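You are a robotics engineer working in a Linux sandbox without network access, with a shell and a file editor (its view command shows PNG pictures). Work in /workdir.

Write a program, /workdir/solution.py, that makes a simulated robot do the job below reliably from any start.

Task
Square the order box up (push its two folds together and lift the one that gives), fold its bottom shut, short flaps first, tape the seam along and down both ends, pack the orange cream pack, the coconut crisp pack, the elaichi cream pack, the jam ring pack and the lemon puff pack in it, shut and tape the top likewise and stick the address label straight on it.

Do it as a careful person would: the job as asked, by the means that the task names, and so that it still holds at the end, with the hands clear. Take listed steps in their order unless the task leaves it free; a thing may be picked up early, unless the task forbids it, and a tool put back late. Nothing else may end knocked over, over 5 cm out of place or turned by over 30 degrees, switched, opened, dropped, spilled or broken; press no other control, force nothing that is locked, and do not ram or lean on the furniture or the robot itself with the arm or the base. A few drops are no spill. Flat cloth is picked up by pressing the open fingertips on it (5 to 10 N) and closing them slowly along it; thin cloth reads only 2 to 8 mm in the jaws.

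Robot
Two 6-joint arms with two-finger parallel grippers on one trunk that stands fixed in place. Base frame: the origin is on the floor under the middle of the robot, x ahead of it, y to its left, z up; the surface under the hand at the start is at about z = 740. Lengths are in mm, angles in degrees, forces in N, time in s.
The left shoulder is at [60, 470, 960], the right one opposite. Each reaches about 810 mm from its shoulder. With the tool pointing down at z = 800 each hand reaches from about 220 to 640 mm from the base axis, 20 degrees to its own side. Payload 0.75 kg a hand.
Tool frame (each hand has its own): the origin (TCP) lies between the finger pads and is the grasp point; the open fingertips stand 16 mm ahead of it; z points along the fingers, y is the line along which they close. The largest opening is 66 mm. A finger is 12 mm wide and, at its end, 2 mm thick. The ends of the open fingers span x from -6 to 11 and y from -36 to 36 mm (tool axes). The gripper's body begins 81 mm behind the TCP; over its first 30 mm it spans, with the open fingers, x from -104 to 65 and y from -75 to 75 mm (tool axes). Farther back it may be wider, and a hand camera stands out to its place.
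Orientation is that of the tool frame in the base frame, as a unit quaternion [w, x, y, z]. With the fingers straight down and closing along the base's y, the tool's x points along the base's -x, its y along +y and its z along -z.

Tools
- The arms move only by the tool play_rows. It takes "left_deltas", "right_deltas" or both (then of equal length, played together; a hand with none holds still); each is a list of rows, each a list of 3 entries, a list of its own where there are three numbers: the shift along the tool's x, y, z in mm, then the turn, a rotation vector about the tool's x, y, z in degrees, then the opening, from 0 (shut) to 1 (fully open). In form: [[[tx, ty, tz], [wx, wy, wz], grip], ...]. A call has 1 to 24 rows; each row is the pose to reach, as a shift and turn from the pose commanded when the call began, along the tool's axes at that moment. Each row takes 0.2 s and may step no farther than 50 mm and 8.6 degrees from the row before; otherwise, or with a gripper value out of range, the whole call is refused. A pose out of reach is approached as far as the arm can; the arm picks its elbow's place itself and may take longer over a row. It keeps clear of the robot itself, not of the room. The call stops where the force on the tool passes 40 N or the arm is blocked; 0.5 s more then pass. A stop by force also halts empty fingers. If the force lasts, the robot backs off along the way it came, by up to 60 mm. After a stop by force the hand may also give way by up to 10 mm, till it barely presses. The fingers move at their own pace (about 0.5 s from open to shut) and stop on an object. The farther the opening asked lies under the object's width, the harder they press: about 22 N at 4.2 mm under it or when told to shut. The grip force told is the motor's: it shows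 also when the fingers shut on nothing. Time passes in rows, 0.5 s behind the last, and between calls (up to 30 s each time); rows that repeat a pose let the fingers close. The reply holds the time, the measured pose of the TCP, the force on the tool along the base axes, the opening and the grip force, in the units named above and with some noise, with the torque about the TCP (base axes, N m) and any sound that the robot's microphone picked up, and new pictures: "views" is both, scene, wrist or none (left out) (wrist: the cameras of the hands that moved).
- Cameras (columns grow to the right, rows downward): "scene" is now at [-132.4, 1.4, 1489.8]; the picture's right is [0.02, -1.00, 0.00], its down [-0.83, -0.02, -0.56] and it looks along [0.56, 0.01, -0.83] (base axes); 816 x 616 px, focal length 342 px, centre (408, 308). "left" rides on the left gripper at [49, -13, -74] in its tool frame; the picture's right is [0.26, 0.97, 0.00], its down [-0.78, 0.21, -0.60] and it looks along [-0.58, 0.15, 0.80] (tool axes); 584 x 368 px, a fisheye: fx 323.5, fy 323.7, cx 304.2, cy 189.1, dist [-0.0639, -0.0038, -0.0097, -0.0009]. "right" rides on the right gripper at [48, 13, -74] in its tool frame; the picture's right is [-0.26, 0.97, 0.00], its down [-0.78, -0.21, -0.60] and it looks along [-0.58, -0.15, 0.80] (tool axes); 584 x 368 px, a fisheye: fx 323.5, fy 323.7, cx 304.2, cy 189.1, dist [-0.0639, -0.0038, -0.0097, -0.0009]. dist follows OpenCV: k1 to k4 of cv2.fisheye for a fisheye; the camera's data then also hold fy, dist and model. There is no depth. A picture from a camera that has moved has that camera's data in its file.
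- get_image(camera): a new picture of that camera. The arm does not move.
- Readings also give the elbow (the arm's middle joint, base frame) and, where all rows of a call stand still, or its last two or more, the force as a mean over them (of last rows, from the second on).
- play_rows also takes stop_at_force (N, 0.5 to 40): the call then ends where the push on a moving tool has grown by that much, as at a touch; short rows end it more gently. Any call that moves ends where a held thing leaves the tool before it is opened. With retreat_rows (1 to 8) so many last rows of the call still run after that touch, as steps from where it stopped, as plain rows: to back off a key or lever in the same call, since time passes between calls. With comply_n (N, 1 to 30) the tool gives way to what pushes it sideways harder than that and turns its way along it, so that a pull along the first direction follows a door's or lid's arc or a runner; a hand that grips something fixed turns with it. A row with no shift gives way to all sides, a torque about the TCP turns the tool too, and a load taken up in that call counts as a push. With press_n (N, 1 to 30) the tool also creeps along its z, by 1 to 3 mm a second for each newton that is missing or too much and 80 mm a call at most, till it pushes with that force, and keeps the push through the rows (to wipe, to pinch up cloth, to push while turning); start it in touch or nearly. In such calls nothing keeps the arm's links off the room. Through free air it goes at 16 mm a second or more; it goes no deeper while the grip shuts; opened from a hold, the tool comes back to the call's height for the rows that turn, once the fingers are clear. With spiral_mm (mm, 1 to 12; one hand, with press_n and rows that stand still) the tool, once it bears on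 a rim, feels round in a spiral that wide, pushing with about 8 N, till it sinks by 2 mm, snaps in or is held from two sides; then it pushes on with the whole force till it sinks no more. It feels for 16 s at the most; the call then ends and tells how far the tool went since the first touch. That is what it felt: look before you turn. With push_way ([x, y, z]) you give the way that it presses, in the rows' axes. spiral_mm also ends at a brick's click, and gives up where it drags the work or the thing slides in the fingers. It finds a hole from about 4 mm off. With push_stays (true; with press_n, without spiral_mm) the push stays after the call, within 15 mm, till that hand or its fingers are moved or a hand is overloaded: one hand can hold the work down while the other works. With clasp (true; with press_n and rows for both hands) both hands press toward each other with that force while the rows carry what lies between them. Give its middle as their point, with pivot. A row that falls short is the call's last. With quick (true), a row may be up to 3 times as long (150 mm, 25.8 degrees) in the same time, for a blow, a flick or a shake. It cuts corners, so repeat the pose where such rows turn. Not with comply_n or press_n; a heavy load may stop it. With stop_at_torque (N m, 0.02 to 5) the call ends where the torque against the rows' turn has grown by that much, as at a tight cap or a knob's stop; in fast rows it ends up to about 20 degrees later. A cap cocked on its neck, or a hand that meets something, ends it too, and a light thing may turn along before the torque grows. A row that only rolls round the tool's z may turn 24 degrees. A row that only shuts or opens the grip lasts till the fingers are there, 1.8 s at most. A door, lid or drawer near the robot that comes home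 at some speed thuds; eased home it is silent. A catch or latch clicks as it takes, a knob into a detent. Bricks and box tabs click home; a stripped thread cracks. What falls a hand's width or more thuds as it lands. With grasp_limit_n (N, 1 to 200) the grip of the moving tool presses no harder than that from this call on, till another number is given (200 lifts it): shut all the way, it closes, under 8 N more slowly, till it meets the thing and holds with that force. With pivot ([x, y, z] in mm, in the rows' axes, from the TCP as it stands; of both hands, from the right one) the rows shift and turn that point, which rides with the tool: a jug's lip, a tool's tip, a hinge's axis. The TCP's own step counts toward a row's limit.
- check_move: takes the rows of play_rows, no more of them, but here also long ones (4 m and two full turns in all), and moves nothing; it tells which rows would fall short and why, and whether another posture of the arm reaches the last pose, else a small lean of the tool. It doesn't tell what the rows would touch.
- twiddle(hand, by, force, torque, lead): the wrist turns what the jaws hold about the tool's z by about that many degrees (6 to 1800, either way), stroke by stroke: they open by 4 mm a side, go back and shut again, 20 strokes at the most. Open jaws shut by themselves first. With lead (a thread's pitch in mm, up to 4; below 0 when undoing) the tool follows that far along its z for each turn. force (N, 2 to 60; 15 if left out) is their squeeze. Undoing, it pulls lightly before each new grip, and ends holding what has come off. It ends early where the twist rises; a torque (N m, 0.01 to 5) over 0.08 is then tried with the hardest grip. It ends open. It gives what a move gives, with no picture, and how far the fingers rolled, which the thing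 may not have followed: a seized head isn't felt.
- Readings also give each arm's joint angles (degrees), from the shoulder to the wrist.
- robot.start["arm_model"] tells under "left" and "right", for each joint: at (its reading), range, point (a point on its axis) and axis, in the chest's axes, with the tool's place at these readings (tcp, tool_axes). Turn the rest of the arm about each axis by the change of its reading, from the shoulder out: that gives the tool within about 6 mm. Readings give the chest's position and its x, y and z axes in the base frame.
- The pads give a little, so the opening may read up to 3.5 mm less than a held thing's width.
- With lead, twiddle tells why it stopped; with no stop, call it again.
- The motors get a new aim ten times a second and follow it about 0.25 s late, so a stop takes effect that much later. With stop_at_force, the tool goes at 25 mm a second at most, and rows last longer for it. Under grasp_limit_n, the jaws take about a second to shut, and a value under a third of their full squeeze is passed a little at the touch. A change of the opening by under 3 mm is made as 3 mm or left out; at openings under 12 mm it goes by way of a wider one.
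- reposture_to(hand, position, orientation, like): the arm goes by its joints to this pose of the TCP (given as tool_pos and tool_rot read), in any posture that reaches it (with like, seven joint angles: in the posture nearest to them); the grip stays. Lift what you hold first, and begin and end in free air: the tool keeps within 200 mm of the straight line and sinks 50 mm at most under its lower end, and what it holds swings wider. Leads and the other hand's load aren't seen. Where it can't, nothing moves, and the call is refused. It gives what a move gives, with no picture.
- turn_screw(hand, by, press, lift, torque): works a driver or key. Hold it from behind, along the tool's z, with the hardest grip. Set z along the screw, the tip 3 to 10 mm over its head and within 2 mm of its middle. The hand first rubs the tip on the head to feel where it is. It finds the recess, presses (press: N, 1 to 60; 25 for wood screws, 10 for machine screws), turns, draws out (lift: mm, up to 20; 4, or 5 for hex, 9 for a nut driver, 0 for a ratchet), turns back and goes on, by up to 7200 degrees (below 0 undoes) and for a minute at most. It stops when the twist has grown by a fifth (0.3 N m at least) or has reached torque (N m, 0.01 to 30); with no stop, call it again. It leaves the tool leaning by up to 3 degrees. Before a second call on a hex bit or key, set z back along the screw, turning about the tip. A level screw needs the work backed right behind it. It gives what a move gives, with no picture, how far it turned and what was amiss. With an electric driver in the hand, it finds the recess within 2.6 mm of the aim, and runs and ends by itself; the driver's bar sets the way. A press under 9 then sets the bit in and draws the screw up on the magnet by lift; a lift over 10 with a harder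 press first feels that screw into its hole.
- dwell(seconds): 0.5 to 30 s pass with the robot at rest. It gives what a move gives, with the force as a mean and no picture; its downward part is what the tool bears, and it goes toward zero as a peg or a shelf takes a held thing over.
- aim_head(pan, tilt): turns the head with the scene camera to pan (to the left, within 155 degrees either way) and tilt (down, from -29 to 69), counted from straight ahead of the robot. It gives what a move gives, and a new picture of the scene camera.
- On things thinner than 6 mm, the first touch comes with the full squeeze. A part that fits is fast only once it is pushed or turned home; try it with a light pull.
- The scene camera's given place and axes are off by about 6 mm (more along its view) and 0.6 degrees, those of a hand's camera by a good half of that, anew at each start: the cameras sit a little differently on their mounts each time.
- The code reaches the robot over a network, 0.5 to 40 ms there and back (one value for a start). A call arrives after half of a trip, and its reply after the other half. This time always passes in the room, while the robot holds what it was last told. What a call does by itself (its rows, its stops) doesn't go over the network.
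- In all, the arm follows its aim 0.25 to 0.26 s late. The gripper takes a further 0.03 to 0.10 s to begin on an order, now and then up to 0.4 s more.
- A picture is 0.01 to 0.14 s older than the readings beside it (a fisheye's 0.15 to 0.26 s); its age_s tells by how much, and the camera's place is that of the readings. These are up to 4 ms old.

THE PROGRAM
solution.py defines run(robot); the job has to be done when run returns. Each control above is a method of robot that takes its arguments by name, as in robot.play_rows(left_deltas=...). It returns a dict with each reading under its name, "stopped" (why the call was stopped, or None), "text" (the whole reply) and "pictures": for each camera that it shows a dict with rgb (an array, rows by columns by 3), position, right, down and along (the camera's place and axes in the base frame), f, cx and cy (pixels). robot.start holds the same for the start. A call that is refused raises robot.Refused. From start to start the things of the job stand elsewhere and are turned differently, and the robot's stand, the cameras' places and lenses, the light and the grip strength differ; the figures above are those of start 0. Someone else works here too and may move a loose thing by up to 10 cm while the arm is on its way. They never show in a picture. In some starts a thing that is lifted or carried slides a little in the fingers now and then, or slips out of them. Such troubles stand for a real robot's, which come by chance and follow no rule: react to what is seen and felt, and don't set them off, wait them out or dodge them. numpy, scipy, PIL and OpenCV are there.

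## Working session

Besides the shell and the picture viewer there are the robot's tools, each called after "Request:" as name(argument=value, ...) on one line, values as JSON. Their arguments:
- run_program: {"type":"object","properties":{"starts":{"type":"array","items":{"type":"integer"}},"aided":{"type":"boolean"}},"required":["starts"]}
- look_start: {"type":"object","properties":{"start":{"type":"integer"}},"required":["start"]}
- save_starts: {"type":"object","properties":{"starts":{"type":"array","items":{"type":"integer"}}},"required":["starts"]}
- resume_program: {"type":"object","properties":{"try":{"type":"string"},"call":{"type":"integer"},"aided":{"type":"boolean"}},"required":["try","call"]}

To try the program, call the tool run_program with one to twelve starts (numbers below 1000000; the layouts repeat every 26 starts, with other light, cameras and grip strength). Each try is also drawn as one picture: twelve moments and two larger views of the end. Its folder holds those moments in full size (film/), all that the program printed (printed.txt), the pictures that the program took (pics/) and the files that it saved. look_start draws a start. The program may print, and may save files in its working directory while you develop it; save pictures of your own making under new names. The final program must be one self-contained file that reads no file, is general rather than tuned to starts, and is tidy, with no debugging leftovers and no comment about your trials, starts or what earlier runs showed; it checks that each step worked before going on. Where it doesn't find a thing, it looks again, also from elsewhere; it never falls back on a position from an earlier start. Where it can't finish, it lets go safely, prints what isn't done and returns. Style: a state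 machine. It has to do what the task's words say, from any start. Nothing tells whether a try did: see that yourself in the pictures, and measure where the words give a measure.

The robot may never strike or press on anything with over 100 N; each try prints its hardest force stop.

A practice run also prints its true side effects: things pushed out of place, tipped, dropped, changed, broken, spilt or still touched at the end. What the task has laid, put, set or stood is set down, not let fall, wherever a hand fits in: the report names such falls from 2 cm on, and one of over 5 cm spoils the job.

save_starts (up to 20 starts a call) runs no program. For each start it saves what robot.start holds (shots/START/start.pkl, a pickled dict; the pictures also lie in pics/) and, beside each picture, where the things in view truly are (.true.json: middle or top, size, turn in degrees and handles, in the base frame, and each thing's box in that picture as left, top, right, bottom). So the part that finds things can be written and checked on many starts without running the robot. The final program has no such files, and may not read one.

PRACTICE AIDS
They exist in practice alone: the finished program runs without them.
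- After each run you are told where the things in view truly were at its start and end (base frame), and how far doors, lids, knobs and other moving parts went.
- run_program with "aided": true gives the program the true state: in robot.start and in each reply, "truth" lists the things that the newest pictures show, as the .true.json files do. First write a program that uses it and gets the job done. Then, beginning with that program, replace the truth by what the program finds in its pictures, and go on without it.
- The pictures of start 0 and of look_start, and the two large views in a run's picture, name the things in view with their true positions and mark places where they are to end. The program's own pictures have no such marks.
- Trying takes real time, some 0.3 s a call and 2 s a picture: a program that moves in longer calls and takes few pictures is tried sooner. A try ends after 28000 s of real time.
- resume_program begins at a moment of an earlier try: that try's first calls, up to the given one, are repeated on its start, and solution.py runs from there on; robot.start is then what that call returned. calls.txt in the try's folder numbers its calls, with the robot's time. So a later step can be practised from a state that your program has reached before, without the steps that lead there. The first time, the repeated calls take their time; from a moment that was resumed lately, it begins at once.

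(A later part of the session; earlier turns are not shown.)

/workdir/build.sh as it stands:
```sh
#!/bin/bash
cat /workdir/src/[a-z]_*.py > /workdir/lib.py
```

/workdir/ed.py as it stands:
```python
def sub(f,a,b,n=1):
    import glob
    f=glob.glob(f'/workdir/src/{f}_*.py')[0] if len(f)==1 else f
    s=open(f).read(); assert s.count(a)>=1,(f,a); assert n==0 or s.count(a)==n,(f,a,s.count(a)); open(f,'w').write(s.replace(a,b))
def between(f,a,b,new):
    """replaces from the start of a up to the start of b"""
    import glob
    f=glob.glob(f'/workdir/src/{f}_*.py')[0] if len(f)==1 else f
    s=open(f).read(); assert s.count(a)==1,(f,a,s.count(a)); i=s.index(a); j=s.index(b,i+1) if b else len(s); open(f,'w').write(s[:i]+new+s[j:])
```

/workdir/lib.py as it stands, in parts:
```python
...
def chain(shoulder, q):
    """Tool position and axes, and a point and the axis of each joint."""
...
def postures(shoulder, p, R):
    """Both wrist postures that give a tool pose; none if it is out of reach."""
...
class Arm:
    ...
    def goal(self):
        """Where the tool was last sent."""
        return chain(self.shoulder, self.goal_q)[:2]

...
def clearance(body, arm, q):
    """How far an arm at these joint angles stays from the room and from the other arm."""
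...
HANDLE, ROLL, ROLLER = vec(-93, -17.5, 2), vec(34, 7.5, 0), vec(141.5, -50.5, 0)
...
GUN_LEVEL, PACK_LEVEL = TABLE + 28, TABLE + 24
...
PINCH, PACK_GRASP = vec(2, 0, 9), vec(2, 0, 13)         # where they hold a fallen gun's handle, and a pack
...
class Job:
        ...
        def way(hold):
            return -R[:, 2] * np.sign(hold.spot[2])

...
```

```bash
cd /workdir && ls && head -c 1500 solution.py && diff -r src src_103 | head -250
```

```text
__pycache__
build.sh
c.sh
cams.py
dev.py
dry.py
dry2.py
drystub.py
ed.py
gunfit.py
gunlog.py
inhand.py
last
last.sh
lib.py
mk.sh
o.sh
pics
recal.py
runs
sfm.py
shots
show.sh
solution.py
src
src_087
src_095
src_096
src_097
src_100
src_103
start0
steps.py
tap.py
tap_old.py
tmp
tools_m.py
import sys; sys.path.insert(0,"/workdir")
from tap import *
SEED=1
def test(job):
    job.see_box()
    rnd=np.random.default_rng(SEED); arm,body=job.right,job.body; swing=Body.swing; left=[None]
    def _swing(s,a,q,*x,**k):
        if left[0] is not None and a.holds=='gun':
            left[0]-=1
            if left[0]<0:
                left[0]=None; swing(s,a,a.goal_q+(q-a.goal_q)*rnd.uniform(.1,1)); g=a.grip
                s.call('play_rows',right_deltas=[[[0,0,0],[0,0,0],v] for v in (min(1,(a.opening+6)/66),)*3+(g,)*4])
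                say('  >> DROP',s.robot.n,I(a.pose[0])); raise Trouble('dropped')
        swing(s,a,q,*x,**k)
    Body.swing=_swing; lost=0
    for k in range(24):
        try:
            job.take_gun(); say('  >> TAKEN',body.robot.n,I(job.gun.p),round(job.gun.yaw)); lost=0
            if k%4==0:
                job.put_gun(Place(vec(rnd.uniform(450,490),rnd.uniform(-480,-450),GUN_LEVEL),rnd.choice([125,150,235,260]))); job.rest(arm); continue
            if rnd.uniform()<.5:
                left[0]=int(rnd.integers(1,6)); job.turn_gun(hanging=True)
            else:
                job.turn_gun(hanging=True); left[0]=int(rnd.integers(1,5)); job.put_gun_aside()
            left[0]=None
        except Trouble as t:
            left[0]=None
            if 'dropped' not in str(t): say('  >> trouble',str(t)[:80]); lost+='seen' in str(t)
            job.withdraw()
            if lost: break
    raise Halt

def run(robot): dev(robot,run='101_start142',n=807,diff -r src/h_job.py src_103/h_job.py
9d8
< GUN_TURN = vec(495, -450, GUN_LEVEL)                    # a hanging gun is farthest from the table's edges here
294c293
<         if q is None or joint_room(q) < 10 or arm.torque(q)[1] > MOST_TORQUE - 2 or not postures(arm.shoulder, p + Z * 90, R):
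---
>         if q is None or joint_room(q) < 4 or abs(wrap(gun.yaw - GUN_REFUGE.yaw)) > 90 or not postures(arm.shoulder, p + Z * 90, R):
369c368
<         """Pinches the handle and takes the gun to the refuge, through the air if it lies roll down."""
---
>         """Pinches the handle and takes the gun to the refuge, through the air if it has to be turned."""
371c370,371
<             return R[2, 2] < 0 and hold.spot[0] < -90 and abs(hold.tilt) < 20 and arm.torque(q)[1] < MOST_TORQUE - 2.3
---
>             turned = R[2, 2] < 0 or abs(wrap(hold.yaw - GUN_REFUGE.yaw)) > 90
>             return turned and hold.spot[0] < -90 and abs(hold.tilt) < 20 and arm.torque(q)[1] < MOST_TORQUE - 2.3
384c384
<             self.rehang_gun(hold) if lifting else self.drag_gun(hold)
---
>             self.rehang_gun(hold, np.sign(R[2, 2])) if lifting else self.drag_gun(hold)
398,399c398,399
<         """Slides the gun to the refuge and turns it by a quarter at most."""
<         yaw = hold.yaw + np.clip(wrap(GUN_REFUGE.yaw - hold.yaw), -90, 90)
---
>         """Slides the gun to the refuge, end for end if that is the shorter turn."""
>         yaw = hold.yaw + wrap(GUN_REFUGE.yaw - hold.yaw, 180)
406c406
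<     def rehang_gun(self, hold):
---
>     def rehang_gun(self, hold, face):
409c409
<         over, upright = GUN_TURN + Z * (length + 15), replace(hold, tilt=0)
---
>         over, upright = GUN_REFUGE.p + Z * (length + 15), replace(hold, tilt=0)
414c414
<         end = replace(upright, yaw=GUN_REFUGE.yaw, side=-hold.side, slant=-12)
---
>         end = replace(upright, yaw=GUN_REFUGE.yaw, side=hold.side * face, slant=-20)
```

```bash
cd /workdir && cat src_103/[a-z]_*.py > solution.py && sed -n 225,480p src/h_job.py
```

```text
        self.body.both(*way, step=12, spin=3)
        self.body.both(on_corners(there), on_corners(there, 0, 12), on_corners(there, 0, 12, 55), step=12)

    def roll_box(self, roll, site):
        """Clasps the box by its ends, turns it about its length and sets it down at a site."""
        body, box = self.body, self.box
        there = replace(box.at(site), roll=roll)
        start, end = (each.centre + each.axes[:, 2] * 14 * (box.bottom == SHUT) for each in (box, there))
        first = 180 if box.roll == LYING else 0
        last, over = first + roll - box.roll, np.append((start + end)[:2] / 2, 930)
        dips = [15 * cosd(angle) ** 2 for angle in (first, last)]

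        def hands(x, y, z, *more):
            return on_ends(vec(x, y, z), *more)

        keys = [(*start, box.yaw, first, dips[0], 10), (*start[:2], 925, box.yaw, first, 3, 10),
                (*over, (box.yaw + there.yaw) / 2, (first + last) / 2, 0, 10), (*end[:2], 920, there.yaw, last, 0, 10),
                (*(end + Z * 30), there.yaw, last, dips[1] * 0.7, 10), (*(end - Z * 3), there.yaw, last, dips[1] * 0.8, 10)]
        beside, after = hands(*keys[0][:6], 0, 30), hands(*keys[-1][:6], 0, 25)
        way = sweep(hands, keys, 8)
        self.approach_both([raised(pose, Z * 60) for pose in beside], beside, *way)
        body.both(beside)
        body.both(hands(*keys[0][:6], 0, 3), hands(*keys[0]), step=10, wait=2)
        body.both(*way, step=15)
        self.expect(there)
        body.both(hands(*keys[-1][:6]), after, step=10)
        body.both([raised(pose, Z * 100 - pose[1][:, 2] * 15) for pose in after])

    # ---- the gun

    def take_gun(self):
        body, arm = self.body, self.right
        self.put_gun_aside()
        for _ in range(5):
            gun = find_gun(body.look())
            if gun and self.gun_misses < 2 and self.gun_grasp(gun) is not None:
                break
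            self.fetch_gun()
        else:
            raise Trouble('the tape gun does not come to lie well')
        self.gun, body.blocks['gun'] = gun, Block(gun.p, GUN_SIZE, gun.axes)
        self.gun_misses += 1
        body.grip(arm, 0.75, wait=1)
        p, R = on_handle(gun)
        travel(body, arm, arm.solve(p + Z * 90, R, self.gun_grasp(gun)))
        body.glide(arm, arm.solve(p + Z * 48, R), 1)
        seen = self.confirm('the tape gun', arm, GUN_SHAPE, gun, 12)
        p = p + R[:, 1] * ((seen.p - gun.p) @ R[:, 1])
        for height in (24, 6, 3, 0.5, -2):              # as deep as the table and the gun's base plate allow
            body.glide(arm, arm.solve(p + Z * height, R), 1)
            if arm.force[2] > 7:
                for back in (10, 4):
                    body.glide(arm, arm.solve(p + Z * (height + back), R), 1)
                break
        body.grip(arm, 0, wait=4)
        if not 15 < arm.opening < 28:
            body.grip(arm, 0.75)
            raise Trouble('the handle of the tape gun is not in the jaws')
        del body.blocks['gun']
        self.gun_misses = 0
        self.hold_gun(GUN_SEAT)
        body.glide(arm, arm.solve(p + Z * 60, R), 2)
        if arm.opening < 12:
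            raise Trouble('the tape gun has slipped out')

    def gun_grasp(self, gun):
        """Joint angles for the working grasp of the gun, or None where the hand has no room for it."""
        arm, (p, R) = self.right, on_handle(gun)
        q = max(postures(arm.shoulder, p, R), key=joint_room, default=None)
        if q is None or joint_room(q) < 10 or arm.torque(q)[1] > MOST_TORQUE - 2 or not postures(arm.shoulder, p + Z * 90, R):
            return None
        points, radii = outline(arm, q)
        return q if min((self.body.blocks[key].distance(points) - radii).min() for key in ('box', 'feeder')) > 0 else None

    def fetch_gun(self):
        """Takes a fallen gun one step further: tips it off its edge, drags it into the open, or turns it roll up."""
        body, arm = self.body, self.right
        finder = partial(find_roll, others=(self.box.panels, body.blocks['leaflet'].corners))
        spot, first = self.seek('the tape gun', finder)
        body.blocks['gun'] = Block(spot, (300, 300, 200))
        body.grip(arm, 0.92, wait=1)
        spot, view = finder(peek(body, arm, spot, -Z, 380)) or (spot, first)
        p, R = fit_fallen_gun([view, first], spot)
        body.blocks['gun'] = Block(p + R @ ROLL, (100, 100, 54), R)
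        if not (self.topple_gun if abs(R[2, 1]) > 0.85 else self.move_gun)(p, R):
            self.pull_gun(p + R @ ROLL + Z * (27 * abs(R[2, 2]) + 55 * np.hypot(*R[2, :2])))
        body.grip(arm, 0.92)
        p, R = arm.goal
        with suppress(Trouble):
            body.glide(arm, arm.solve(p - R[:, 2] * 70, R), 3)
        self.gun_misses = 0
        self.rest(arm)

    def come_to_gun(self, p, R, spots, cost):
        """Brings the hand to the cheapest hold on one of these spots of a fallen gun; None if there is room for none."""
        body, arm, options = self.body, self.right, []
        for spot in spots:
            for side, slant, tilt in lattice((1, -1), range(-48, 49, 12), range(-45, 46, 15)):
                hold = Pinch(spot, heading(R[:, 0]), side, slant, tilt)
                options += [(cost(hold, q) + abs(tilt) + abs(slant) / 3 + abs(q[3]) / 8 + abs(q[5]) / 20 + max(0, 50 - q[2]), hold, q)
                            for q in postures(arm.shoulder, *hold.at(p + R @ spot + Z * abs(tilt) / 5)) if joint_room(q) > 8]
        for _, hold, q in sorted(options, key=lambda option: option[0]):
            grasp, tool = chain(arm.shoulder, q)[:2]
            if clearance(body, arm, q) > 0 and postures(arm.shoulder, grasp - tool[:, 2] * 75, tool):
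                body.blocks['gun'] = Block(p, GUN_SIZE, R)
                travel(body, arm, arm.solve(grasp - tool[:, 2] * 75, tool, q))
                body.glide(arm, q, 4)
                return hold
        return None

    def pull_gun(self, top):
        """Presses the fingertips on top of the roll, where nothing else of the gun is in reach, and slides it nearer."""
        body, arm, sink = self.body, self.right, -12.0
        start = top - unit((top - arm.shoulder) * (1, 1, 0)) * 20
        spots = np.linspace(start, np.append(GUN_REFUGE.p[:2], start[2]), 7)
        body.grip(arm, 0.3, wait=1)
        reach(body, arm, [on_roll(arm, spot) for spot in (start + Z * 60, *spots)])
        for spot in (*[start] * 5, *spots):
            body.go(arm, on_roll(arm, spot - Z * sink, 9), step=10, wait=1)
            sink = np.clip(sink - np.clip(arm.lag[2], -5, 5), -15, 15)
        body.lift_off(arm, Z * 30)

    def topple_gun(self, p, R):
        """Tips a gun that stands on its edge over, away from what is near it and roll up if there is the choice.

        The fingertips lead the hand and rise with the roll, or the gun would only slide."""
        def way(hold):
            return -R[:, 2] * np.sign(hold.spot[2])

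        def cost(hold, q):
            landing = (p + R @ ROLL + way(hold) * 115) * (1, 1, 0) + Z * GUN_LEVEL
            room = min(self.body.blocks[key].distance(landing) for key in ('box', 'feeder'))
            room = min(room, landing[0] - 290, landing[1] + 620)                # the table ends there
            return (5 * max(0, 60 - room) - hold.spot[2] / 2 + np.linalg.norm(landing - GUN_REFUGE.p) / 2
                    + 3 * abs(hold.tilt - 30 * way(hold) @ np.cross(Z, R[:, 0])))

        arm = self.right
        self.body.grip(arm, 0, wait=1)
        hold = self.come_to_gun(p, R, [ROLL + R[2] * 26 + Z * side for side in (55, -55)], cost)
        if hold:
            self.carry_pinched(hold, hold, arm.goal[0] + arm.goal[1] @ PINCH + way(hold) * 95 + Z * 33, 5)
        return hold

    def move_gun(self, p, R):
        """Pinches the handle and takes the gun to the refuge, through the air if it lies roll down."""
        def lifts(hold, q):
            return R[2, 2] < 0 and hold.spot[0] < -90 and abs(hold.tilt) < 20 and arm.torque(q)[1] < MOST_TORQUE - 2.3

        body, arm = self.body, self.right
        hold = self.come_to_gun(p, R, PINCH_SPOTS, lambda hold, q: hold.spot[0] / 5 - 60 * lifts(hold, q))
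        if hold is None:
            return None
        lifting = lifts(hold, arm.goal_q)
        body.grip(arm, 0, wait=4)
        if arm.opening < 12:
            body.grip(arm, 0.92)
            raise Trouble('the tape gun is not in the jaws')
        arm.hold('handle', 4.5 if lifting else 1.5, PINCH, PINCH)
        try:
            self.rehang_gun(hold) if lifting else self.drag_gun(hold)
        finally:
            arm.hold(None)
        body.blocks['gun'] = Block(GUN_REFUGE.p, GUN_SIZE, GUN_REFUGE.axes)
        return hold

    def carry_pinched(self, start, end, point, legs):
        """Takes the hand from one hold to another along a straight line to a point."""
        arm = self.right
        origin = arm.goal[0] + arm.goal[1] @ PINCH
        for part in np.linspace(0, 1, legs + 1)[1:]:
            self.body.swing(arm, arm.solve(*start.towards(end, part).at(origin + (point - origin) * part)))

    def drag_gun(self, hold):
        """Slides the gun to the refuge and turns it by a quarter at most."""
        yaw = hold.yaw + np.clip(wrap(GUN_REFUGE.yaw - hold.yaw), -90, 90)
        ahead = turn(Z * yaw)[:, 0]
        end = replace(hold, yaw=yaw, slant=12 * (np.sign(ahead[0]) + hold.side), tilt=0)
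        self.carry_pinched(hold, hold, self.right.goal[0] + self.right.goal[1] @ PINCH + Z * 12, 1)
        self.carry_pinched(hold, end, GUN_REFUGE.p + ahead * hold.spot[0] + Z * 20, 8)
        self.carry_pinched(end, end, GUN_REFUGE.p + ahead * hold.spot[0] + Z * 4, 1)

    def rehang_gun(self, hold):
        """Lifts the gun by its handle till it hangs, swings its far end outwards and lets that trail till it lies roll up."""
        body, arm, length = self.body, self.right, 153 - hold.spot[0]
        over, upright = GUN_TURN + Z * (length + 15), replace(hold, tilt=0)
        grasp = arm.goal[0] + arm.goal[1] @ PINCH
        tops = [np.append((grasp + (over - grasp) * part)[:2], over[2]) for part in np.linspace(0, 1, 11)]
        top = next((top for top in tops if np.linalg.norm(top - (HAND + 9) * upright.at(top)[1][:, 2] - arm.shoulder) < 560), over)
        self.carry_pinched(hold, upright, top, 6)
        end = replace(upright, yaw=GUN_REFUGE.yaw, side=-hold.side, slant=-12)
        for pose, legs in ((replace(upright, slant=0), 3), (end, 4)):
            body.glide(arm, arm.solve(*pose.at(over), vec(0, 0, 90, 0, 90, 0)), legs)
        rest = GUN_REFUGE.p + GUN_REFUGE.axes @ hold.spot
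        for angle in range(15, 91, 15):
            point = (rest + GUN_REFUGE.axes[:, 0] * (length * (1 - sind(angle)) + 50 * (1 - angle / 90))
                     + Z * (length * cosd(angle) - 26 * (1 - sind(angle)) + 25 * (angle < 30)))
            slant = np.interp(angle, (30, 75), (38, 12 + 12 * end.side))
            body.glide(arm, arm.solve(*replace(end, slant=slant).at(point)), 1 + (angle < 30))

    def hold_gun(self, seat):
        self.gun_seat, (middle, axes) = seat, gun_in_hand(*seat)
        corners = np.vstack([lattice((-153, -100, -40), (-30, -5), (-20, 20)), lattice((-20, 34, 90), (-48, 8, 62), (-29, 29)),
                             lattice((125, 153), (-62, -22), (-29, 29))])
        self.right.hold('gun', 4.5, middle + axes @ (25 * X), middle + axes @ ROLLER, middle + corners @ axes.T, -axes[:, 2])

    def gun_pose(self, seat):
        (p, R), (middle, axes) = self.right.pose, gun_in_hand(*seat)
        return p + R @ middle, R @ axes

    def gun_sag(self, view):
        """How far the roll of the gun, just lifted, has stayed behind the hand."""
        def pose(values):
            return self.gun.p + Z * (56 - values[0]), self.gun.axes

        return Silhouette(view, GUN_SHAPE, *pose([10]), 0.5).fit(pose, vec(12))[0][0]

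    def see_gun_in_hand(self):
        """Measures how the gun sits in the jaws."""
        def pose(values):
            return self.gun_pose(GUN_SEAT + (values[0], values[1], 0, values[2]))

        (slant, ahead, up), share = Silhouette(self.body.look(), HELD_GUN_SHAPE, *pose(FREE), 0.5).fit(pose, vec(4, 4, 2))
        if share < 0.1 or self.right.opening < 12 or slant > 12 or abs(up) > 16:
            raise Trouble('the tape gun has slipped')
        self.hold_gun(GUN_SEAT + (slant, ahead - np.clip(ahead, -5, 13), 0, up))

    def see_roller(self):
        """Measures the box, and how the gun has turned in the jaws, after a push."""
        view = self.body.look()
        self.expect(EdgeMap(view).settle(self.box))
        slant, _ = find_roller(view, lambda slant, aside: self.gun_pose(self.gun_seat + (slant, aside / 6, aside, 0)))
        self.hold_gun(self.gun_seat + (slant, 0, 0, 0))

    def put_gun(self, place):
        body, arm = self.body, self.right
        if self.gun_hangs:
            self.turn_gun(hanging=False)
        p, R = on_handle(place)
        q = max(postures(arm.shoulder, p + Z * 25, R), key=joint_room, default=None)
        carry(body, arm, arm.solve(p + Z * 70, R, q))
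        body.glide(arm, q, 2)
        for height in (14, 8, 5, 3):
            body.glide(arm, arm.solve(p + Z * height, R), 1)
            if arm.force[2] > 5:
                break
        arm.hold(None)
        self.gun, body.blocks['gun'] = place, Block(place.p, GUN_SIZE, place.axes)
        body.grip(arm, 0.75)
        body.glide(arm, arm.solve(p + Z * 90, R), 3)

    def put_gun_aside(self):
        if self.right.holds == 'gun':
            if self.right.opening > 12:
                self.put_gun(GUN_PARK if self.gun_hangs else self.gun)
            self.right.hold(None)
            self.gun_hangs = False
```

```bash
cd /workdir && sed -n 1,225p src/h_job.py
```

```text
# ------------------------------------------------------------------ the job

# Where the box is worked on (x, y, yaw), and where the gun waits meanwhile.
FLAT_SITE, ROLL_SITE, PACK_SITE, LABEL_SITE = (405, -45, 90), (388, -30, 90), (383, 40, 90), (395, 75, 90)
FOLD_SITES, TAPE_SITE = {'bottom': (376, -111, 136), 'top': (378, -111, 139)}, (382, -113, 141)
GUN_PARK, GUN_REFUGE = Place(vec(585, -470, GUN_LEVEL), 25.0), Place(vec(445, -470, GUN_LEVEL), 20.0)
GUN_TURN = vec(495, -450, GUN_LEVEL)                    # a hanging gun is farthest from the table's edges here
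# For each pack: where along the box it goes down, where it is laid, and the level that it lies on.
PACK_SLOTS = ((-50, -50, 8), (12, -48, 8), (14, 14, 4), (-49, -49, 52), (12, 12, 48))
TRIES = 8


class Job:
    """The state machine. Each state looks at how things are, does its step, checks it and names the next state."""

    def __init__(self, robot):
        self.body = Body(robot)
        self.left, self.right = self.body.arms
        self.box = Box(440, 130, 90, LYING, shear=2)    # the middle of the area in which it is first looked for
        self.edges = self.label = self.gun = self.gun_home = self.gun_seat = None
        self.packs, self.pack_homes, self.pack_rise, self.bare = {}, {}, 0, []
        self.gun_hangs, self.gun_misses = False, 0
        self.tries, self.attempt = Counter(), 0
        self.to_do = ['square the box up', 'shut and tape its bottom', *(f'pack the {name}' for name in PACKS),
                      'shut and tape its top', 'stick the label on straight', 'put the tape gun back']

    def run(self, state=None):
        state = state or self.survey
        while state:
            self.attempt = self.tries[state.__name__, len(self.to_do)]
            self.tries[state.__name__, len(self.to_do)] += 1
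            if self.attempt >= TRIES:
                self.give_up()
                break
            try:
                state = state()
            except Trouble as trouble:
                print(f'{state.__name__}: {trouble}')
                self.withdraw()
        print('Not done: ' + ', '.join(self.to_do) if self.to_do else 'The box is packed, taped and labelled.')

    def done(self, step):
        if step in self.to_do:
            self.to_do.remove(step)

    def withdraw(self):
        """Takes the hands up and away; one that holds the flaps down stays."""
        for arm in self.body.arms:
            if arm.holds != 'flaps':
                with suppress(Trouble):
                    if arm.holds is None:
                        self.body.grip(arm, min(1, max(arm.grip, (arm.opening + 14) / 66)))
                    p, R = arm.goal
                    if clearance(self.body, arm, arm.goal_q) < 30:
                        self.body.lift_off(arm, Z * 10 - R[:, 2] * 15, Z * max(40, 990 - p[2]) - R[:, 2] * 25)
                if arm.holds not in ('gun', 'handle'):
                    with suppress(Trouble):
                        self.rest(arm)

    def rest(self, *arms):
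        for arm in arms or self.body.arms:
            travel(self.body, arm, REST[arm.name])

    def give_up(self):
        with suppress(Trouble):
            if self.left.holds == 'flaps':
                self.left.hold(None)
            self.withdraw()
            if self.has_pack():
                self.put_pack_back()
            if self.right.holds == 'label':
                self.put_label_back()
            self.put_gun_aside()
            self.rest()

    # ---- looking

    def seek(self, what, finder):
        """Finds a thing with the head's camera or, failing that, with the cameras of free hands."""
        found = finder(self.body.look())
        free = [arm for arm in self.body.arms if arm.holds is None and not arm.push.any()]
        if found is None and free:
            self.rest(*free)
            found = finder(self.body.look())
        for arm in free:
            for q in SURVEY[arm.name][:4]:
                if found is not None:
                    break
                if clearance(self.body, arm, vec(*q)) > 30:
                    travel(self.body, arm, vec(*q))
                    found = finder(self.body.look(arm))
                    self.rest(arm)
        if found is None:
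            raise Trouble(f'{what} is not to be seen')
        return found

    def expect(self, box):
        self.box, self.body.blocks['box'] = box, box.block

    def see_box(self, *others):
        """Finds the box, in the shape that it should have or in one of these others."""
        def finder(view):
            self.edges = EdgeMap(view)
            for yaw, swing in ((self.box.yaw, 33), (115, 90))[:1 if self.box.roll == LYING else 2]:
                box = max((self.edges.search(replace(box, yaw=yaw), 136, swing) for box in (self.box, *others)), key=self.edges.rate)
                if box.is_at(self.box.site, 25, 10):
                    break
            return box if self.edges.clarity(box) > (0.075 if box.is_at(self.box.site, 15, 4) else 0.115) else None

        self.expect(self.seek('the box', finder))
        return self.box

    def see_gun(self):
        self.gun = self.seek('the tape gun', find_gun)
        self.body.blocks['gun'] = Block(self.gun.p, GUN_SIZE, self.gun.axes)

    def see_pack(self, name):
        """Finds a pack within reach on the tray or the table or, if it has slipped out of the hand, in the box."""
        def finder(view):
            keep_off = [block for key, block in self.body.blocks.items() if key not in PACKS]
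            return find_pack(view, name, (210, -300), (680, 700), PACK_LEVEL, keep_off)

        pack = finder(self.body.look())
        if pack is None and self.box.roll == UPRIGHT and self.attempt:
            pack = self.see_pack_in_box(name, PACK_LEVEL + 25)
        self.packs[name] = pack = pack or self.seek(f'the {name}', finder)
        self.body.blocks[name] = Block(pack.p, (140, 50, 50), pack.axes)
        return pack

    def see_pack_in_box(self, name, level):
        centre = self.box.centre
        pack = find_pack(peek(self.body, self.left, centre, -Z, 330), name, centre - 160, centre + 160, level)
        return pack if pack and self.box.block.distance(pack.p) < 0 else None

    def see_pack_closely(self, name, pack):
        """Finds a pack at whatever height it lies, from two pictures taken across it."""
        under = self.box.centre if self.box.block.distance(pack.p) < 0 else pack.p + 80 * unit(self.left.shoulder - pack.p)
        way = (pack.p - under) * (1, 1, 0) - Z * 330
        views = [peek(self.body, self.left, pack.p, way + pack.axes[:, 1] * side, 330) for side in (-65, 65)]
        found = [find_pack(view, name, pack.p - 160, pack.p + 160, pack.p[2]) for view in views]
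        if None in found:
            raise Trouble(f'the {name} is not to be seen from above')
        eyes = np.array([view.p for view in views])
        pack = Place(triangulate(eyes, np.array([unit(seen.p - eye) for seen, eye in zip(found, eyes)])), found[1].yaw)
        first, second = (Silhouette(view, [(PACKS[name], PACK_SHAPE)], pack.p, pack.axes, 0.1) for view in views)
        change = first.fit(lambda v: (pack.p + v[:3], turn(Z * (pack.yaw + v[3]))), vec(6, 6, 10, 4), second)[0]
        x, y, z = pack.p + change[:3]
        return Place(vec(x, y, PACK_LEVEL if z < PACK_LEVEL + 18 else z - 4), pack.yaw + change[3])

    def confirm(self, what, arm, shape, place, mm):
        """Makes sure that a thing still lies under the hand that is about to take it."""
        seen, share = fit_place(self.body.look(arm), shape, place, 0.2)
        if share < 0.05 or np.any(np.abs((seen.p - place.p) @ place.axes) > (20, mm, 1)):
            raise Trouble(f'{what} has been moved')
        return seen

    def approach(self, routes):
        """Brings hands to the starts of their routes and makes sure that the box is still where it was."""
        for arm, route in routes.items():
            if route[0][2] is not None and abs(route[0][2] - arm.grip) > 0.01:
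                self.body.grip(arm, route[0][2], wait=1)
            reach(self.body, arm, route)
        edges = EdgeMap(self.body.look())
        found = edges.search(self.box, 112, 18)
        if not found.is_at(self.box.site, 7, 3) and edges.rate(found) > edges.rate(self.box) + 25:
            self.expect(found)
            raise Trouble('the box has been moved')

    def approach_both(self, *pairs):
        self.approach(dict(zip(self.body.arms, zip(*pairs))))

    # ---- moving the box

    def place_box(self, site, mm, degrees):
        """Brings the box to a site in the way that suits its shape."""
        for _ in range(4):
            box = self.box
            if box.is_at(site, mm, degrees):
                return
            move = self.drag_box if box.roll == LYING else self.carry_box if max(box.flaps) < 45 else self.slide_box
            move(box, site)
            self.expect(box.at(site))
            self.see_shear() if box.roll == LYING else self.see_box()
        if not self.box.is_at(site, 2 * mm, 2 * degrees):
            raise Trouble('the box does not go to its site')

    def carry_box(self, box, site):
        body, there = self.body, box.at(site)
        way = [on_flap_tops(box.at(site, part), 0, 12) for part in np.linspace(0, 1, 8)]
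        self.approach_both(on_flap_tops(box, 0.6, 50), on_flap_tops(box, 0.6), *way)
        body.both(on_flap_tops(box, 0.6, 15), on_flap_tops(box, 0.6), step=15)
        body.both(on_flap_tops(box, 0), wait=4)
        if min(arm.opening for arm in body.arms) < 0.5:
            raise Trouble('a hand has missed its flap')
        packed = len(PACKS) - len(self.packs)
        self.left.hold(None, 1 + 0.5 * packed)
        self.right.hold(None, 1 + 0.7 * packed)
        try:
            body.both(*way, step=15, spin=4)
            body.both(on_flap_tops(there, 0), step=6)
        finally:
            for arm in body.arms:
                arm.hold(None)
        body.both(on_flap_tops(there, 0), wait=1)
        body.both(on_flap_tops(there, 0.6), wait=3)
        body.both(on_flap_tops(there, 0.6, 15), on_flap_tops(there, 0.6, 55))

    def drag_box(self, box, site):
        there, shears = box.at(site), np.linspace(box.shear, 2, int(box.shear / 10) + 1)
        way = [on_flat(box.at(site, part), 2, 8) for part in np.linspace(0, 1, 8)]
        down, up = [on_flat(box, shear) for shear in shears], [on_flat(there, shear) for shear in shears[::-1]]
        self.approach_both(on_flat(box, box.shear, 0, 40), *down, *way, *up)
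        self.body.both(*down, way[0], step=10, wait=1)
        drags = [3 * unit(end[0] - start[0] + 1e-3) for start, end in zip(way[0], way[-1])]
        self.body.both(*[[(p, R, grip, push + drag) for (p, R, grip, push), drag in zip(pair, drags)] for pair in way],
                       way[-1], *up, on_flat(there, box.shear, 0, 60), step=12, spin=3)

    def slide_box(self, box, site):
        there = box.at(site)
        way = [on_corners(box.at(site, part), 6) for part in np.linspace(0, 1, 8)]
        self.approach_both(on_corners(box, 0, 16, 55), on_corners(box, 0, 16), *way)
        self.body.both(on_corners(box, 0, 16), on_corners(box), way[0], step=10, wait=1)
        self.body.both(*way, step=12, spin=3)
```

```bash
cd /workdir && cat > tmp/e1.py <<'EOF'
import sys; sys.path.insert(0,'/workdir')
from ed import *
sub('h',"""        for _, hold, q in sorted(options, key=lambda option: option[0]):
            grasp, tool = chain(arm.shoulder, q)[:2]
            if clearance(body, arm, q) > 0 and postures(arm.shoulder, grasp - tool[:, 2] * 75, tool):""",
"""        for _, hold, q in sorted((option for option in options if option[0] < np.inf), key=lambda option: option[0]):
            grasp, tool = chain(arm.shoulder, q)[:2]
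            if clearance(body, arm, q) > 0 and postures(arm.shoulder, grasp - tool[:, 2] * 75, tool):""")
sub('h',"""        def cost(hold, q):
            landing = (p + R @ ROLL + way(hold) * 115) * (1, 1, 0) + Z * GUN_LEVEL
            room""","""        def push(hold):
            return way(hold) * 95 + Z * 33

        def cost(hold, q):
            landing = (p + R @ ROLL + way(hold) * 115) * (1, 1, 0) + Z * GUN_LEVEL
            grasp, tool = chain(arm.shoulder, q)[:2]
            if np.linalg.norm(landing - arm.shoulder) > 730 or not postures(arm.shoulder, grasp + push(hold), tool):
                return np.inf
            room""")
sub('h',"arm.goal[0] + arm.goal[1] @ PINCH + way(hold) * 95 + Z * 33, 5)","arm.goal[0] + arm.goal[1] @ PINCH + push(hold), 5)")
EOF
python tmp/e1.py && ./build.sh && cat tmp/droptest.py | tail -3 && grep -n "def on_roll" -A22 lib.py && grep -n "def lift_off" -A20 lib.py && grep -n "^def travel" -A45 lib.py && grep -n "^def clearance" -A25 lib.py
```

```text
    raise Halt

def run(robot): dev(robot,run='101_start142',n=807,before=test)
1345:def on_roll(arm, point, force=0.0):
1346-    """Fingertips pressing on the roll of the lying gun, from a hand that leans back the more the farther away it is."""
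1347-    outwards = (point - arm.shoulder) * (1, 1, 0)
1348-    way = lean(-outwards, np.interp(np.linalg.norm(outwards), (560, 750), (12, 48)))
1349-    return touch(point, frame(way, np.cross(Z, outwards)), TOE, 0.3, -Z * force)
1350-
1351-
1352-def on_pack(point, way, grip=None, tilt=0.0):
1353-    """The grasp of a pack whose length lies this way."""
1354-    return touch(point, turn(way * tilt) @ frame(lean(way, 20), np.cross(way, Z)), PACK_GRASP, grip)
1355-
1356-
1357-def round_pack(point, way, tilt):
1358-    """The way to that grasp and on: where the camera sees the pack, over it, round it, and three steps of lifting it."""
1359-    poses = [on_pack(point + turn(way * tilt) @ shift, way, None, tilt) for shift in (Z * 107 + way * 60, Z * 42, FREE, Z * 30, Z * 70)]
1360-    return poses + [on_pack(vec(min(point[0], 520), point[1], PACK_LEVEL + 228), way, None, tilt / 2)]
1361-
1362-
1363-def in_box(box, spot, height):
1364-    """The grasp of a pack that lies across the open box; the hand only just fits between the long walls."""
1365-    along, across = box.level_axes
1366-    return on_pack(vec(box.x, box.y, TABLE + height) + along * spot - across * 10, across)
1367-
421:    def lift_off(self, arm, *shifts):
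422-        """Ends a push and takes the hand through these shifts from where it is."""
423-        p, R = arm.goal
424-        self.go(arm, (p, R, None, np.zeros(3)), *[(p + shift, R) for shift in shifts], step=15)
425-
426-
427-# ------------------------------------------------------------- calibration
428-
429-LABEL_LEVEL = TABLE + 75
430-REST = {'left': vec(14, -29, 110, 0, 99, 14), 'right': vec(-14, -29, 110, 0, 99, -14)}
431-SURVEY = {'left': [(-30, -22, 123, -6, 63, -62), (-57, -10, 104, 20, 69, -150), (-43, 35, 35, 11, 64, -135),
432-                   (-44, 38, 70, 17, 112, -45), (-18, 4, 132, 140, 27, -24), (-66, 19, 115, 68, 68, 120),
433-                   (-37, 18, 70, 14, 60, 89), (2, 8, 120, -72, 57, 30)],
434-          'right': [(21, -24, 126, 35, 44, 23), (18, 10, 117, 79, 33, -17), (36, 52, 60, 92, 38, -20),
435-                    (50, 58, 25, -16, 77, 20), (74, 60, 37, -72, 102, -25), (72, 21, 92, -28, 36, -3),
436-                    (18, 7, 87, -6, 42, -150), (7, 29, 72, 51, 89, 19)]}
437-
438-
439-def finger_mask(views):
440-    """True where the pictures of one hand show the room and not its own fingers."""
441-    bright = np.percentile([view.rgb.max(2) for view in views], 70, axis=0)
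670:def travel(body, arm, goal):
671-    """Takes an arm to these joint angles without touching anything."""
672-    for end in find_way(body, arm, goal):
673-        start = arm.goal_q
674-        count = int(np.abs((end - start) / (40, 30, 30, 50, 40, 70)).max()) + 1
675-        for q in np.linspace(start, end, count + 1)[1:]:
676-            body.swing(arm, q)
677-
678-
679-def carry(body, arm, goal):
680-    """The same along a straight line where there is room for that, which keeps a load low and over the table."""
681-    if all(clearance(body, arm, q) > 8 and joint_room(q) > 3 for q in arm.line_to(goal, 12)):
682-        body.glide(arm, goal, int(joint_gap(arm.goal_q, goal) / 60) + 1)
683-    else:
684-        travel(body, arm, goal)
685-
686-
687-def posture_for(arm, route, margin=4):
688-    """Joint angles for the first pose of a route from which the arm can follow all of it with most room."""
689-    rated = []
690-    for first in postures(arm.shoulder, *route[0][:2]):
691-        q, room = first, joint_room(first)
692-        for (p0, R0, *_), (p1, R1, *_) in zip(route, route[1:]):
693-            twist = turn_of(R0.T @ R1)
694-            count = int(max(np.linalg.norm(p1 - p0) / 30, np.linalg.norm(twist) / 6)) + 1
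695-            for k in np.linspace(0, 1, count + 1)[1:]:
696-                found = postures(arm.shoulder, p0 + (p1 - p0) * k, R0 @ turn(twist * k))
697-                new = min(found, key=lambda near: np.abs(near - q).sum(), default=q + 90)
698-                room = min(room, joint_room(new), abs(new[4]) - 4, 2 * (22 - np.abs(new - q).max()))
699-                q = new
700-        if room > margin:
701-            rated.append((min(room, 20) - np.abs(first - arm.goal_q).sum() / 100, first))
702-    if not rated:
703-        raise Trouble(f'the {arm.name} arm has no posture for {np.round(route[0][0])}')
704-    return max(rated, key=lambda item: item[0])[1]
705-
706-
707-def reach(body, arm, route):
708-    """Takes an arm to the first pose of a route, in a posture that can follow the rest of it."""
709-    travel(body, arm, posture_for(arm, route))
710-
711-
712-def peek(body, arm, target, way, distance):
713-    """A picture of a place from this distance with a hand's camera, looking this way or, if that is too far, more outwards."""
714-    along, down = unit(vec(-0.58, 0.15 * arm.side, 0.8)), unit(vec(-0.78, 0.21 * arm.side, -0.6))
715-    outwards = unit((target - arm.shoulder) * (1, 1, 0))
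610:def clearance(body, arm, q):
611-    """How far an arm at these joint angles stays from the room and from the other arm."""
612-    points, radii = outline(arm, q)
613-    other = body.left if arm is body.right else body.right
614-    others, other_radii = outline(other, other.goal_q)
615-    room = min((block.distance(points) - radii).min() for block in FURNITURE + list(body.blocks.values()))
616-    return min(room, (cdist(points, others) - radii[:, None] - other_radii).min() - 10)
617-
618-
619-def joint_gap(one, other):
620-    return np.abs((other - one) * (3, 3, 2, 1, 1, 0.6)).sum(-1)
621-
622-
623-def leg_is_free(body, arm, one, other):
624-    """Whether the straight way between two nodes (joint angles, margin) keeps its distance and spares what is carried."""
625-    count = int(joint_gap(one[0], other[0]) / 7) + 2
626-    strain = max(MOST_TORQUE, *(arm.torque(q)[1] + 0.1 for q, _ in (one, other)))
627-    for i in sorted(range(count), key=lambda i: -(i & -i)):
628-        q = one[0] + (other[0] - one[0]) * i / count
629-        margin = min(30, one[1] + 3 * i, other[1] + 3 * (count - i))
630-        if (clearance(body, arm, q) < margin or (chain(arm.shoulder, q)[1] @ arm.underside)[2] > 0.55
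631-                or arm.torque(q)[1] > strain):
632-            return False
633-    return True
634-
635-
```

```bash
cd /workdir && ls runs | tail -5; tail -60 runs/104*/printed.txt | cut -c1-200
```

```text
103_start502
103_start503
103_start504
103_start505
104_start142
```

```bash
cd /workdir && tail -40 runs/104_start142/printed.txt | cut -c1-220; sed -n 1536,1552p runs/104_start142/calls.txt | cut -c1-220; cat c.sh; sed -n 1,200p tap.py | head -120
```

```text
1536 2063.1 s get_image
1537 2071.8 s play_rows
1538 2073.1 s reposture_to
1539 2073.9 s reposture_to
1540 2074.7 s reposture_to
1541 2075.4 s reposture_to
1542 2076.2 s reposture_to
1543 2077.1 s reposture_to
1544 2077.9 s reposture_to
1545 2078.9 s reposture_to
1546 2080.4 s play_rows
1547 2081.7 s reposture_to
1548 2082.5 s reposture_to
1549 2083.2 s reposture_to
1550 2084.2 s dwell
1551 2084.2 s get_image
1552 2085.5 s dwell
#!/bin/bash
# c.sh from to: the call log of the last run
awk -v a=$1 -v b=$2 '$1>=a && $1<=b' /workdir/last/calls.log | grep -v "${X:- swing }" | sed -E 's/ b\(0 0 0 0\)//g; s/ t\(0 0 0 0\)//g; s/ b\(90 90 90 90\)/ B/g; s/ t\(90 90 90 90\)/ T/g; s/ F\([^)]*\)//g; s/^([0-9]+) [^ ]*\/([a-z_]+:[0-9]+) /\1 \2 /' | cut -c1-${W:-230}
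"""development tap around the robot: log, pictures, truth, snapshots"""
import os,sys,pickle,builtins,time
os.environ.setdefault('OMP_NUM_THREADS','1')
from lib import *
np.set_printoptions(precision=1,suppress=True,linewidth=220)
_out=[None]
def say(*a):
    builtins.print(*a,file=_out[0] or sys.stdout,flush=True)
class Tap:
    def __init__(s,robot,n=0):
        _out[0]=open('out.txt','w'); s.robot=robot; s.Refused=robot.Refused; s.start=robot.start; s.n=n; s.truth={}; s.now={}; s.log=open('log.pkl','wb'); s.take('start',{},robot.start)
    def take(s,name,k,r):
        if r.get('truth'): s.now={t['name'].replace('order box ',''):t for t in r['truth']}; s.truth.update(s.now)
        for c,d in (r.get('pictures') or {}).items():
            os.makedirs('p',exist_ok=True); cv2.imwrite(f'p/{s.n:03d}_{c}.png',d['rgb'][...,::-1])
        s.reply=r; s.t=r.get('time',getattr(s,'t',0) if 't' in s.__dict__ else 0)
        rr={a:b for a,b in r.items() if a not in('pictures','text')}; rr['pictures']={c:{a:b for a,b in d.items() if a!='rgb'} for c,d in (r.get('pictures') or {}).items()}
        pickle.dump(dict(n=s.n,name=name,k=k,r=rr),s.log); s.log.flush()
    def __getattr__(s,name):
        def f(**k):
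            try: r=getattr(s.robot,name)(**k)
            except s.Refused as e: say('REFUSED',name,e,I(k.get('like',[]))); raise
            s.n+=1; s.take(name,k,r); return r
        return f
def readlog(run):
    f=open(f'/workdir/runs/{run}/log.pkl','rb'); L=[]
    while True:
        try: L.append(pickle.load(f))
        except EOFError: return L
SHOWQ=[False]
def I(v): return '('+' '.join(str(int(round(x))) for x in v)+')'
def armstr(a):
    p,R=a.pose; return f'{a.name[0].upper()}{I(p)} lag{I(a.lag)} push{I(a.felt)} F{I(a.force)} o{a.opening:.0f}'+(f' q{I(a.q)}' if SHOWQ[0] else '')
def extra(r):
    return {k:v for k,v in r.items() if k not in('text','pictures','truth','time','stopped','taken','arm_model') and not k.startswith(('left_','right_','chest','head')) and 'joints allow' not in k and 'stops so' not in k} or ''
VERB=[True]
_calls=[None]
def note(*a):
    if _calls[0] is None: _calls[0]=open('calls.log','w')
    builtins.print(*a,file=_calls[0],flush=True)
def where():
    import traceback
    return '/'.join(f'{t.name}:{t.lineno}' for t in traceback.extract_stack() if t.filename.endswith('lib.py') and t.name not in('run','move','go','both','_play','call','travel','reach','swing','<listcomp>','grip'))[-70:]
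JOB=[None]
def tbox(job):
    try:
        b,e=truth_box(job.body.robot.now,job.box); return (bs(b) if b else '')+(f' e{e:.0f}' if 5<e<99 else '')+(f" tilt{job.body.robot.now['order box']['tilt']:.0f}" if 'order box' in job.body.robot.now and b and b.roll==90 else '')
    except Exception as x: return 'box?'
def tthing(job,key):
    for n,t in job.body.robot.now.items():
        if key in n and 'tray' not in n and 'feeder' not in n: return f"{I(t.get('centre') or t.get('middle') or t.get('top'))} yaw{t.get('yaw',0):.1f} tilt{t.get('tilt',0):.0f}"
    return '?'
def troller(job):
    """the true roller in the true box's frame (along, across, over the lid)"""
    try:
        T=job.body.robot.now; g=[t for n,t in T.items() if 'gun' in n][0]; b=truth_box(T,job.box)[0]; c=np.array(g['centre']); h=np.array(g['handles'][0])
        A=job.right.pose[1]@gun_in_hand(*job.gun_seat)[1]; want=unit(h-c); have=A@unit(vec(-93,-17.5,0)); A=turn(np.degrees(np.cross(have,want)))@A
        return 'TR'+I((c+A@ROLLER-b.lid)@turn(Z*b.yaw))+f' box({b.x:.0f} {b.y:.0f} {b.yaw:.0f})'
    except Exception as x: return 'TR?'
def tseat(job):
    try:
        g=[t for n,t in job.body.robot.now.items() if 'gun' in n][0]; c=np.array(g['centre']); h=np.array(g['handles'][0]); p,R=job.right.pose; A=R@gun_in_hand(35,0,0,0)[1]
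        for _ in range(3): A=turn(np.degrees(np.cross(A@unit(vec(-93,-17.5,0)),unit(h-c))))@A
        u=(R.T@A)[:,0]; return I([np.degrees(np.arctan2(u[2],-u[0])),*(A.T@(c-p)-GUN_GRASP)])+f'tw{np.degrees(np.arcsin(u[1])):.0f}'
    except Exception: return '?'
def save_job(job,state):
    t=job.body.robot; e=job.__dict__.pop('edges',None); job.body.robot=None; os.makedirs('snap',exist_ok=True)
    pickle.dump((job,state),open(f'snap/{t.n}.pkl','wb')); job.body.robot=t; job.edges=e
class Halt(BaseException): pass
UNTIL=[None]; MAXTROUBLE=[99]
STATES=[]
def _wrap():
    import lib,functools
    play,swing,look=Body._play,Body.swing,Body.look
    def _play(s,plans):
        try: play(s,plans)
        finally: note(s.robot.n,where(),' | '.join(armstr(a) for a in plans),(s.robot.reply['stopped'] or '')[:90],extra(s.robot.reply),(troller(JOB[0]) if JOB[0].right.holds=='gun' else tbox(JOB[0])) if JOB[0] and s.robot.now else '')
    def _swing(s,arm,q,*a,**k):
        try: swing(s,arm,q,*a,**k)
        finally: note(s.robot.n,where(),'swing',arm.name[0].upper()+I(arm.pose[0]),'q'+I(arm.q),(s.robot.reply['stopped'] or '')[:90],extra(s.robot.reply))
    def _look(s,arm=None):
        v=look(s,arm); v.n=s.robot.n; d={k:x for k,x in v.__dict__.items() if k not in('rgb','arm')}; d['name']=arm.name if arm else 'scene'; d['truth']=s.robot.now
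        os.makedirs('p',exist_ok=True)
        if JOB[0]: d['box']=JOB[0].box
        pickle.dump(d,open(f'p/{v.n:03d}_{d["name"]}.pkl','wb')); note(v.n,where(),'look',d['name'])
        return v
    Body._play,Body.swing,Body.look=_play,_swing,_look
    lib.print=lambda *a:(say('  !!',JOB[0].body.robot.n,*a),builtins.print(*a))
    def after(name,text):
        f=getattr(Job,name)
        @functools.wraps(f)
        def g(s,*a,**k):
            r=f(s,*a,**k); say('   ',s.body.robot.n,name,text(s,r,*a)); return r
        setattr(Job,name,g)
    fp=lib.fit_place
    def fit_place(view,shape,place,*a):
        r=fp(view,shape,place,*a)
        if JOB[0] and getattr(view,'arm',None) and not DRY[0]: say('     ',JOB[0].body.robot.n,'fit',shape[0][0],I(r[0].p),f'{r[0].yaw:.0f} share {r[1]:.2f} off',I((r[0].p-place.p)@place.axes))
        return r
    lib.fit_place=fit_place
    after('see_box',lambda s,r,*a:f'{bs(s.box)} c{s.edges.clarity(s.box):.2f} T{tbox(s)}' if not DRY[0] else '')
    after('start_long_flap',lambda s,r,*a:f'{bs(s.box)} T{tbox(s)}')
    after('see_shear',lambda s,r,*a:f'{bs(s.box)}')
    after('see_gun',lambda s,r:f'{I(s.gun.p)} {s.gun.yaw:.1f} T{tthing(s,"gun")}')
    after('see_pack',lambda s,r,n:f'{n} {I(r.p)} {r.yaw:.1f} T{tthing(s,n)}')
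    after('see_gun_in_hand',lambda s,r:f'seat{s.gun_seat} T{tseat(s)} {I((s.right.pose[0]+s.right.pose[1]@s.right.contact-s.box.lid)@turn(Z*s.box.yaw))} {troller(s)}')
    after('gun_sag',lambda s,r,*a:f'{r:.0f} T{tseat(s)}')
    after('see_roller',lambda s,r:f'seat{s.gun_seat} T{tseat(s)} {I((s.right.pose[0]+s.right.pose[1]@s.right.contact-s.box.lid)@turn(Z*s.box.yaw))} {troller(s)}')
    after('roll_tape',lambda s,r,*a:f'{I(a[-1])} {r} rips {s.body.heard.count("rip")} {s.body.heard.count("snap")*"SNAP"} {armstr(s.right)} {troller(s)}')
    for name in Job.STATES if hasattr(Job,'STATES') else [n for n,f in vars(Job).items() if callable(f) and f.__code__.co_firstlineno>=Job.survey.__code__.co_firstlineno and f.__code__.co_argcount==1 and ('return self.' in __import__('inspect').getsource(f) or n=='return_gun') and not n.startswith('see_')]:
        def make(f,name):
            @functools.wraps(f)
            def g(s):
                key=(name,len(s.to_do)); s.tries[key]-=1; save_job(s,name); s.tries[key]+=1
                say(f'== {s.body.robot.n} {name} try{s.attempt} t={s.body.robot.t:.0f} real={time.time()-T0:.0f}',tbox(s) if s.body.robot.now else '')
                if UNTIL[0] and UNTIL[0](s,name): raise Halt
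                try: return f(s)
                except Trouble as e:
                    import traceback
                    say('  !! at','/'.join(f'{t.name}:{t.lineno}' for t in traceback.extract_tb(e.__traceback__) if t.filename.endswith('lib.py')))
```

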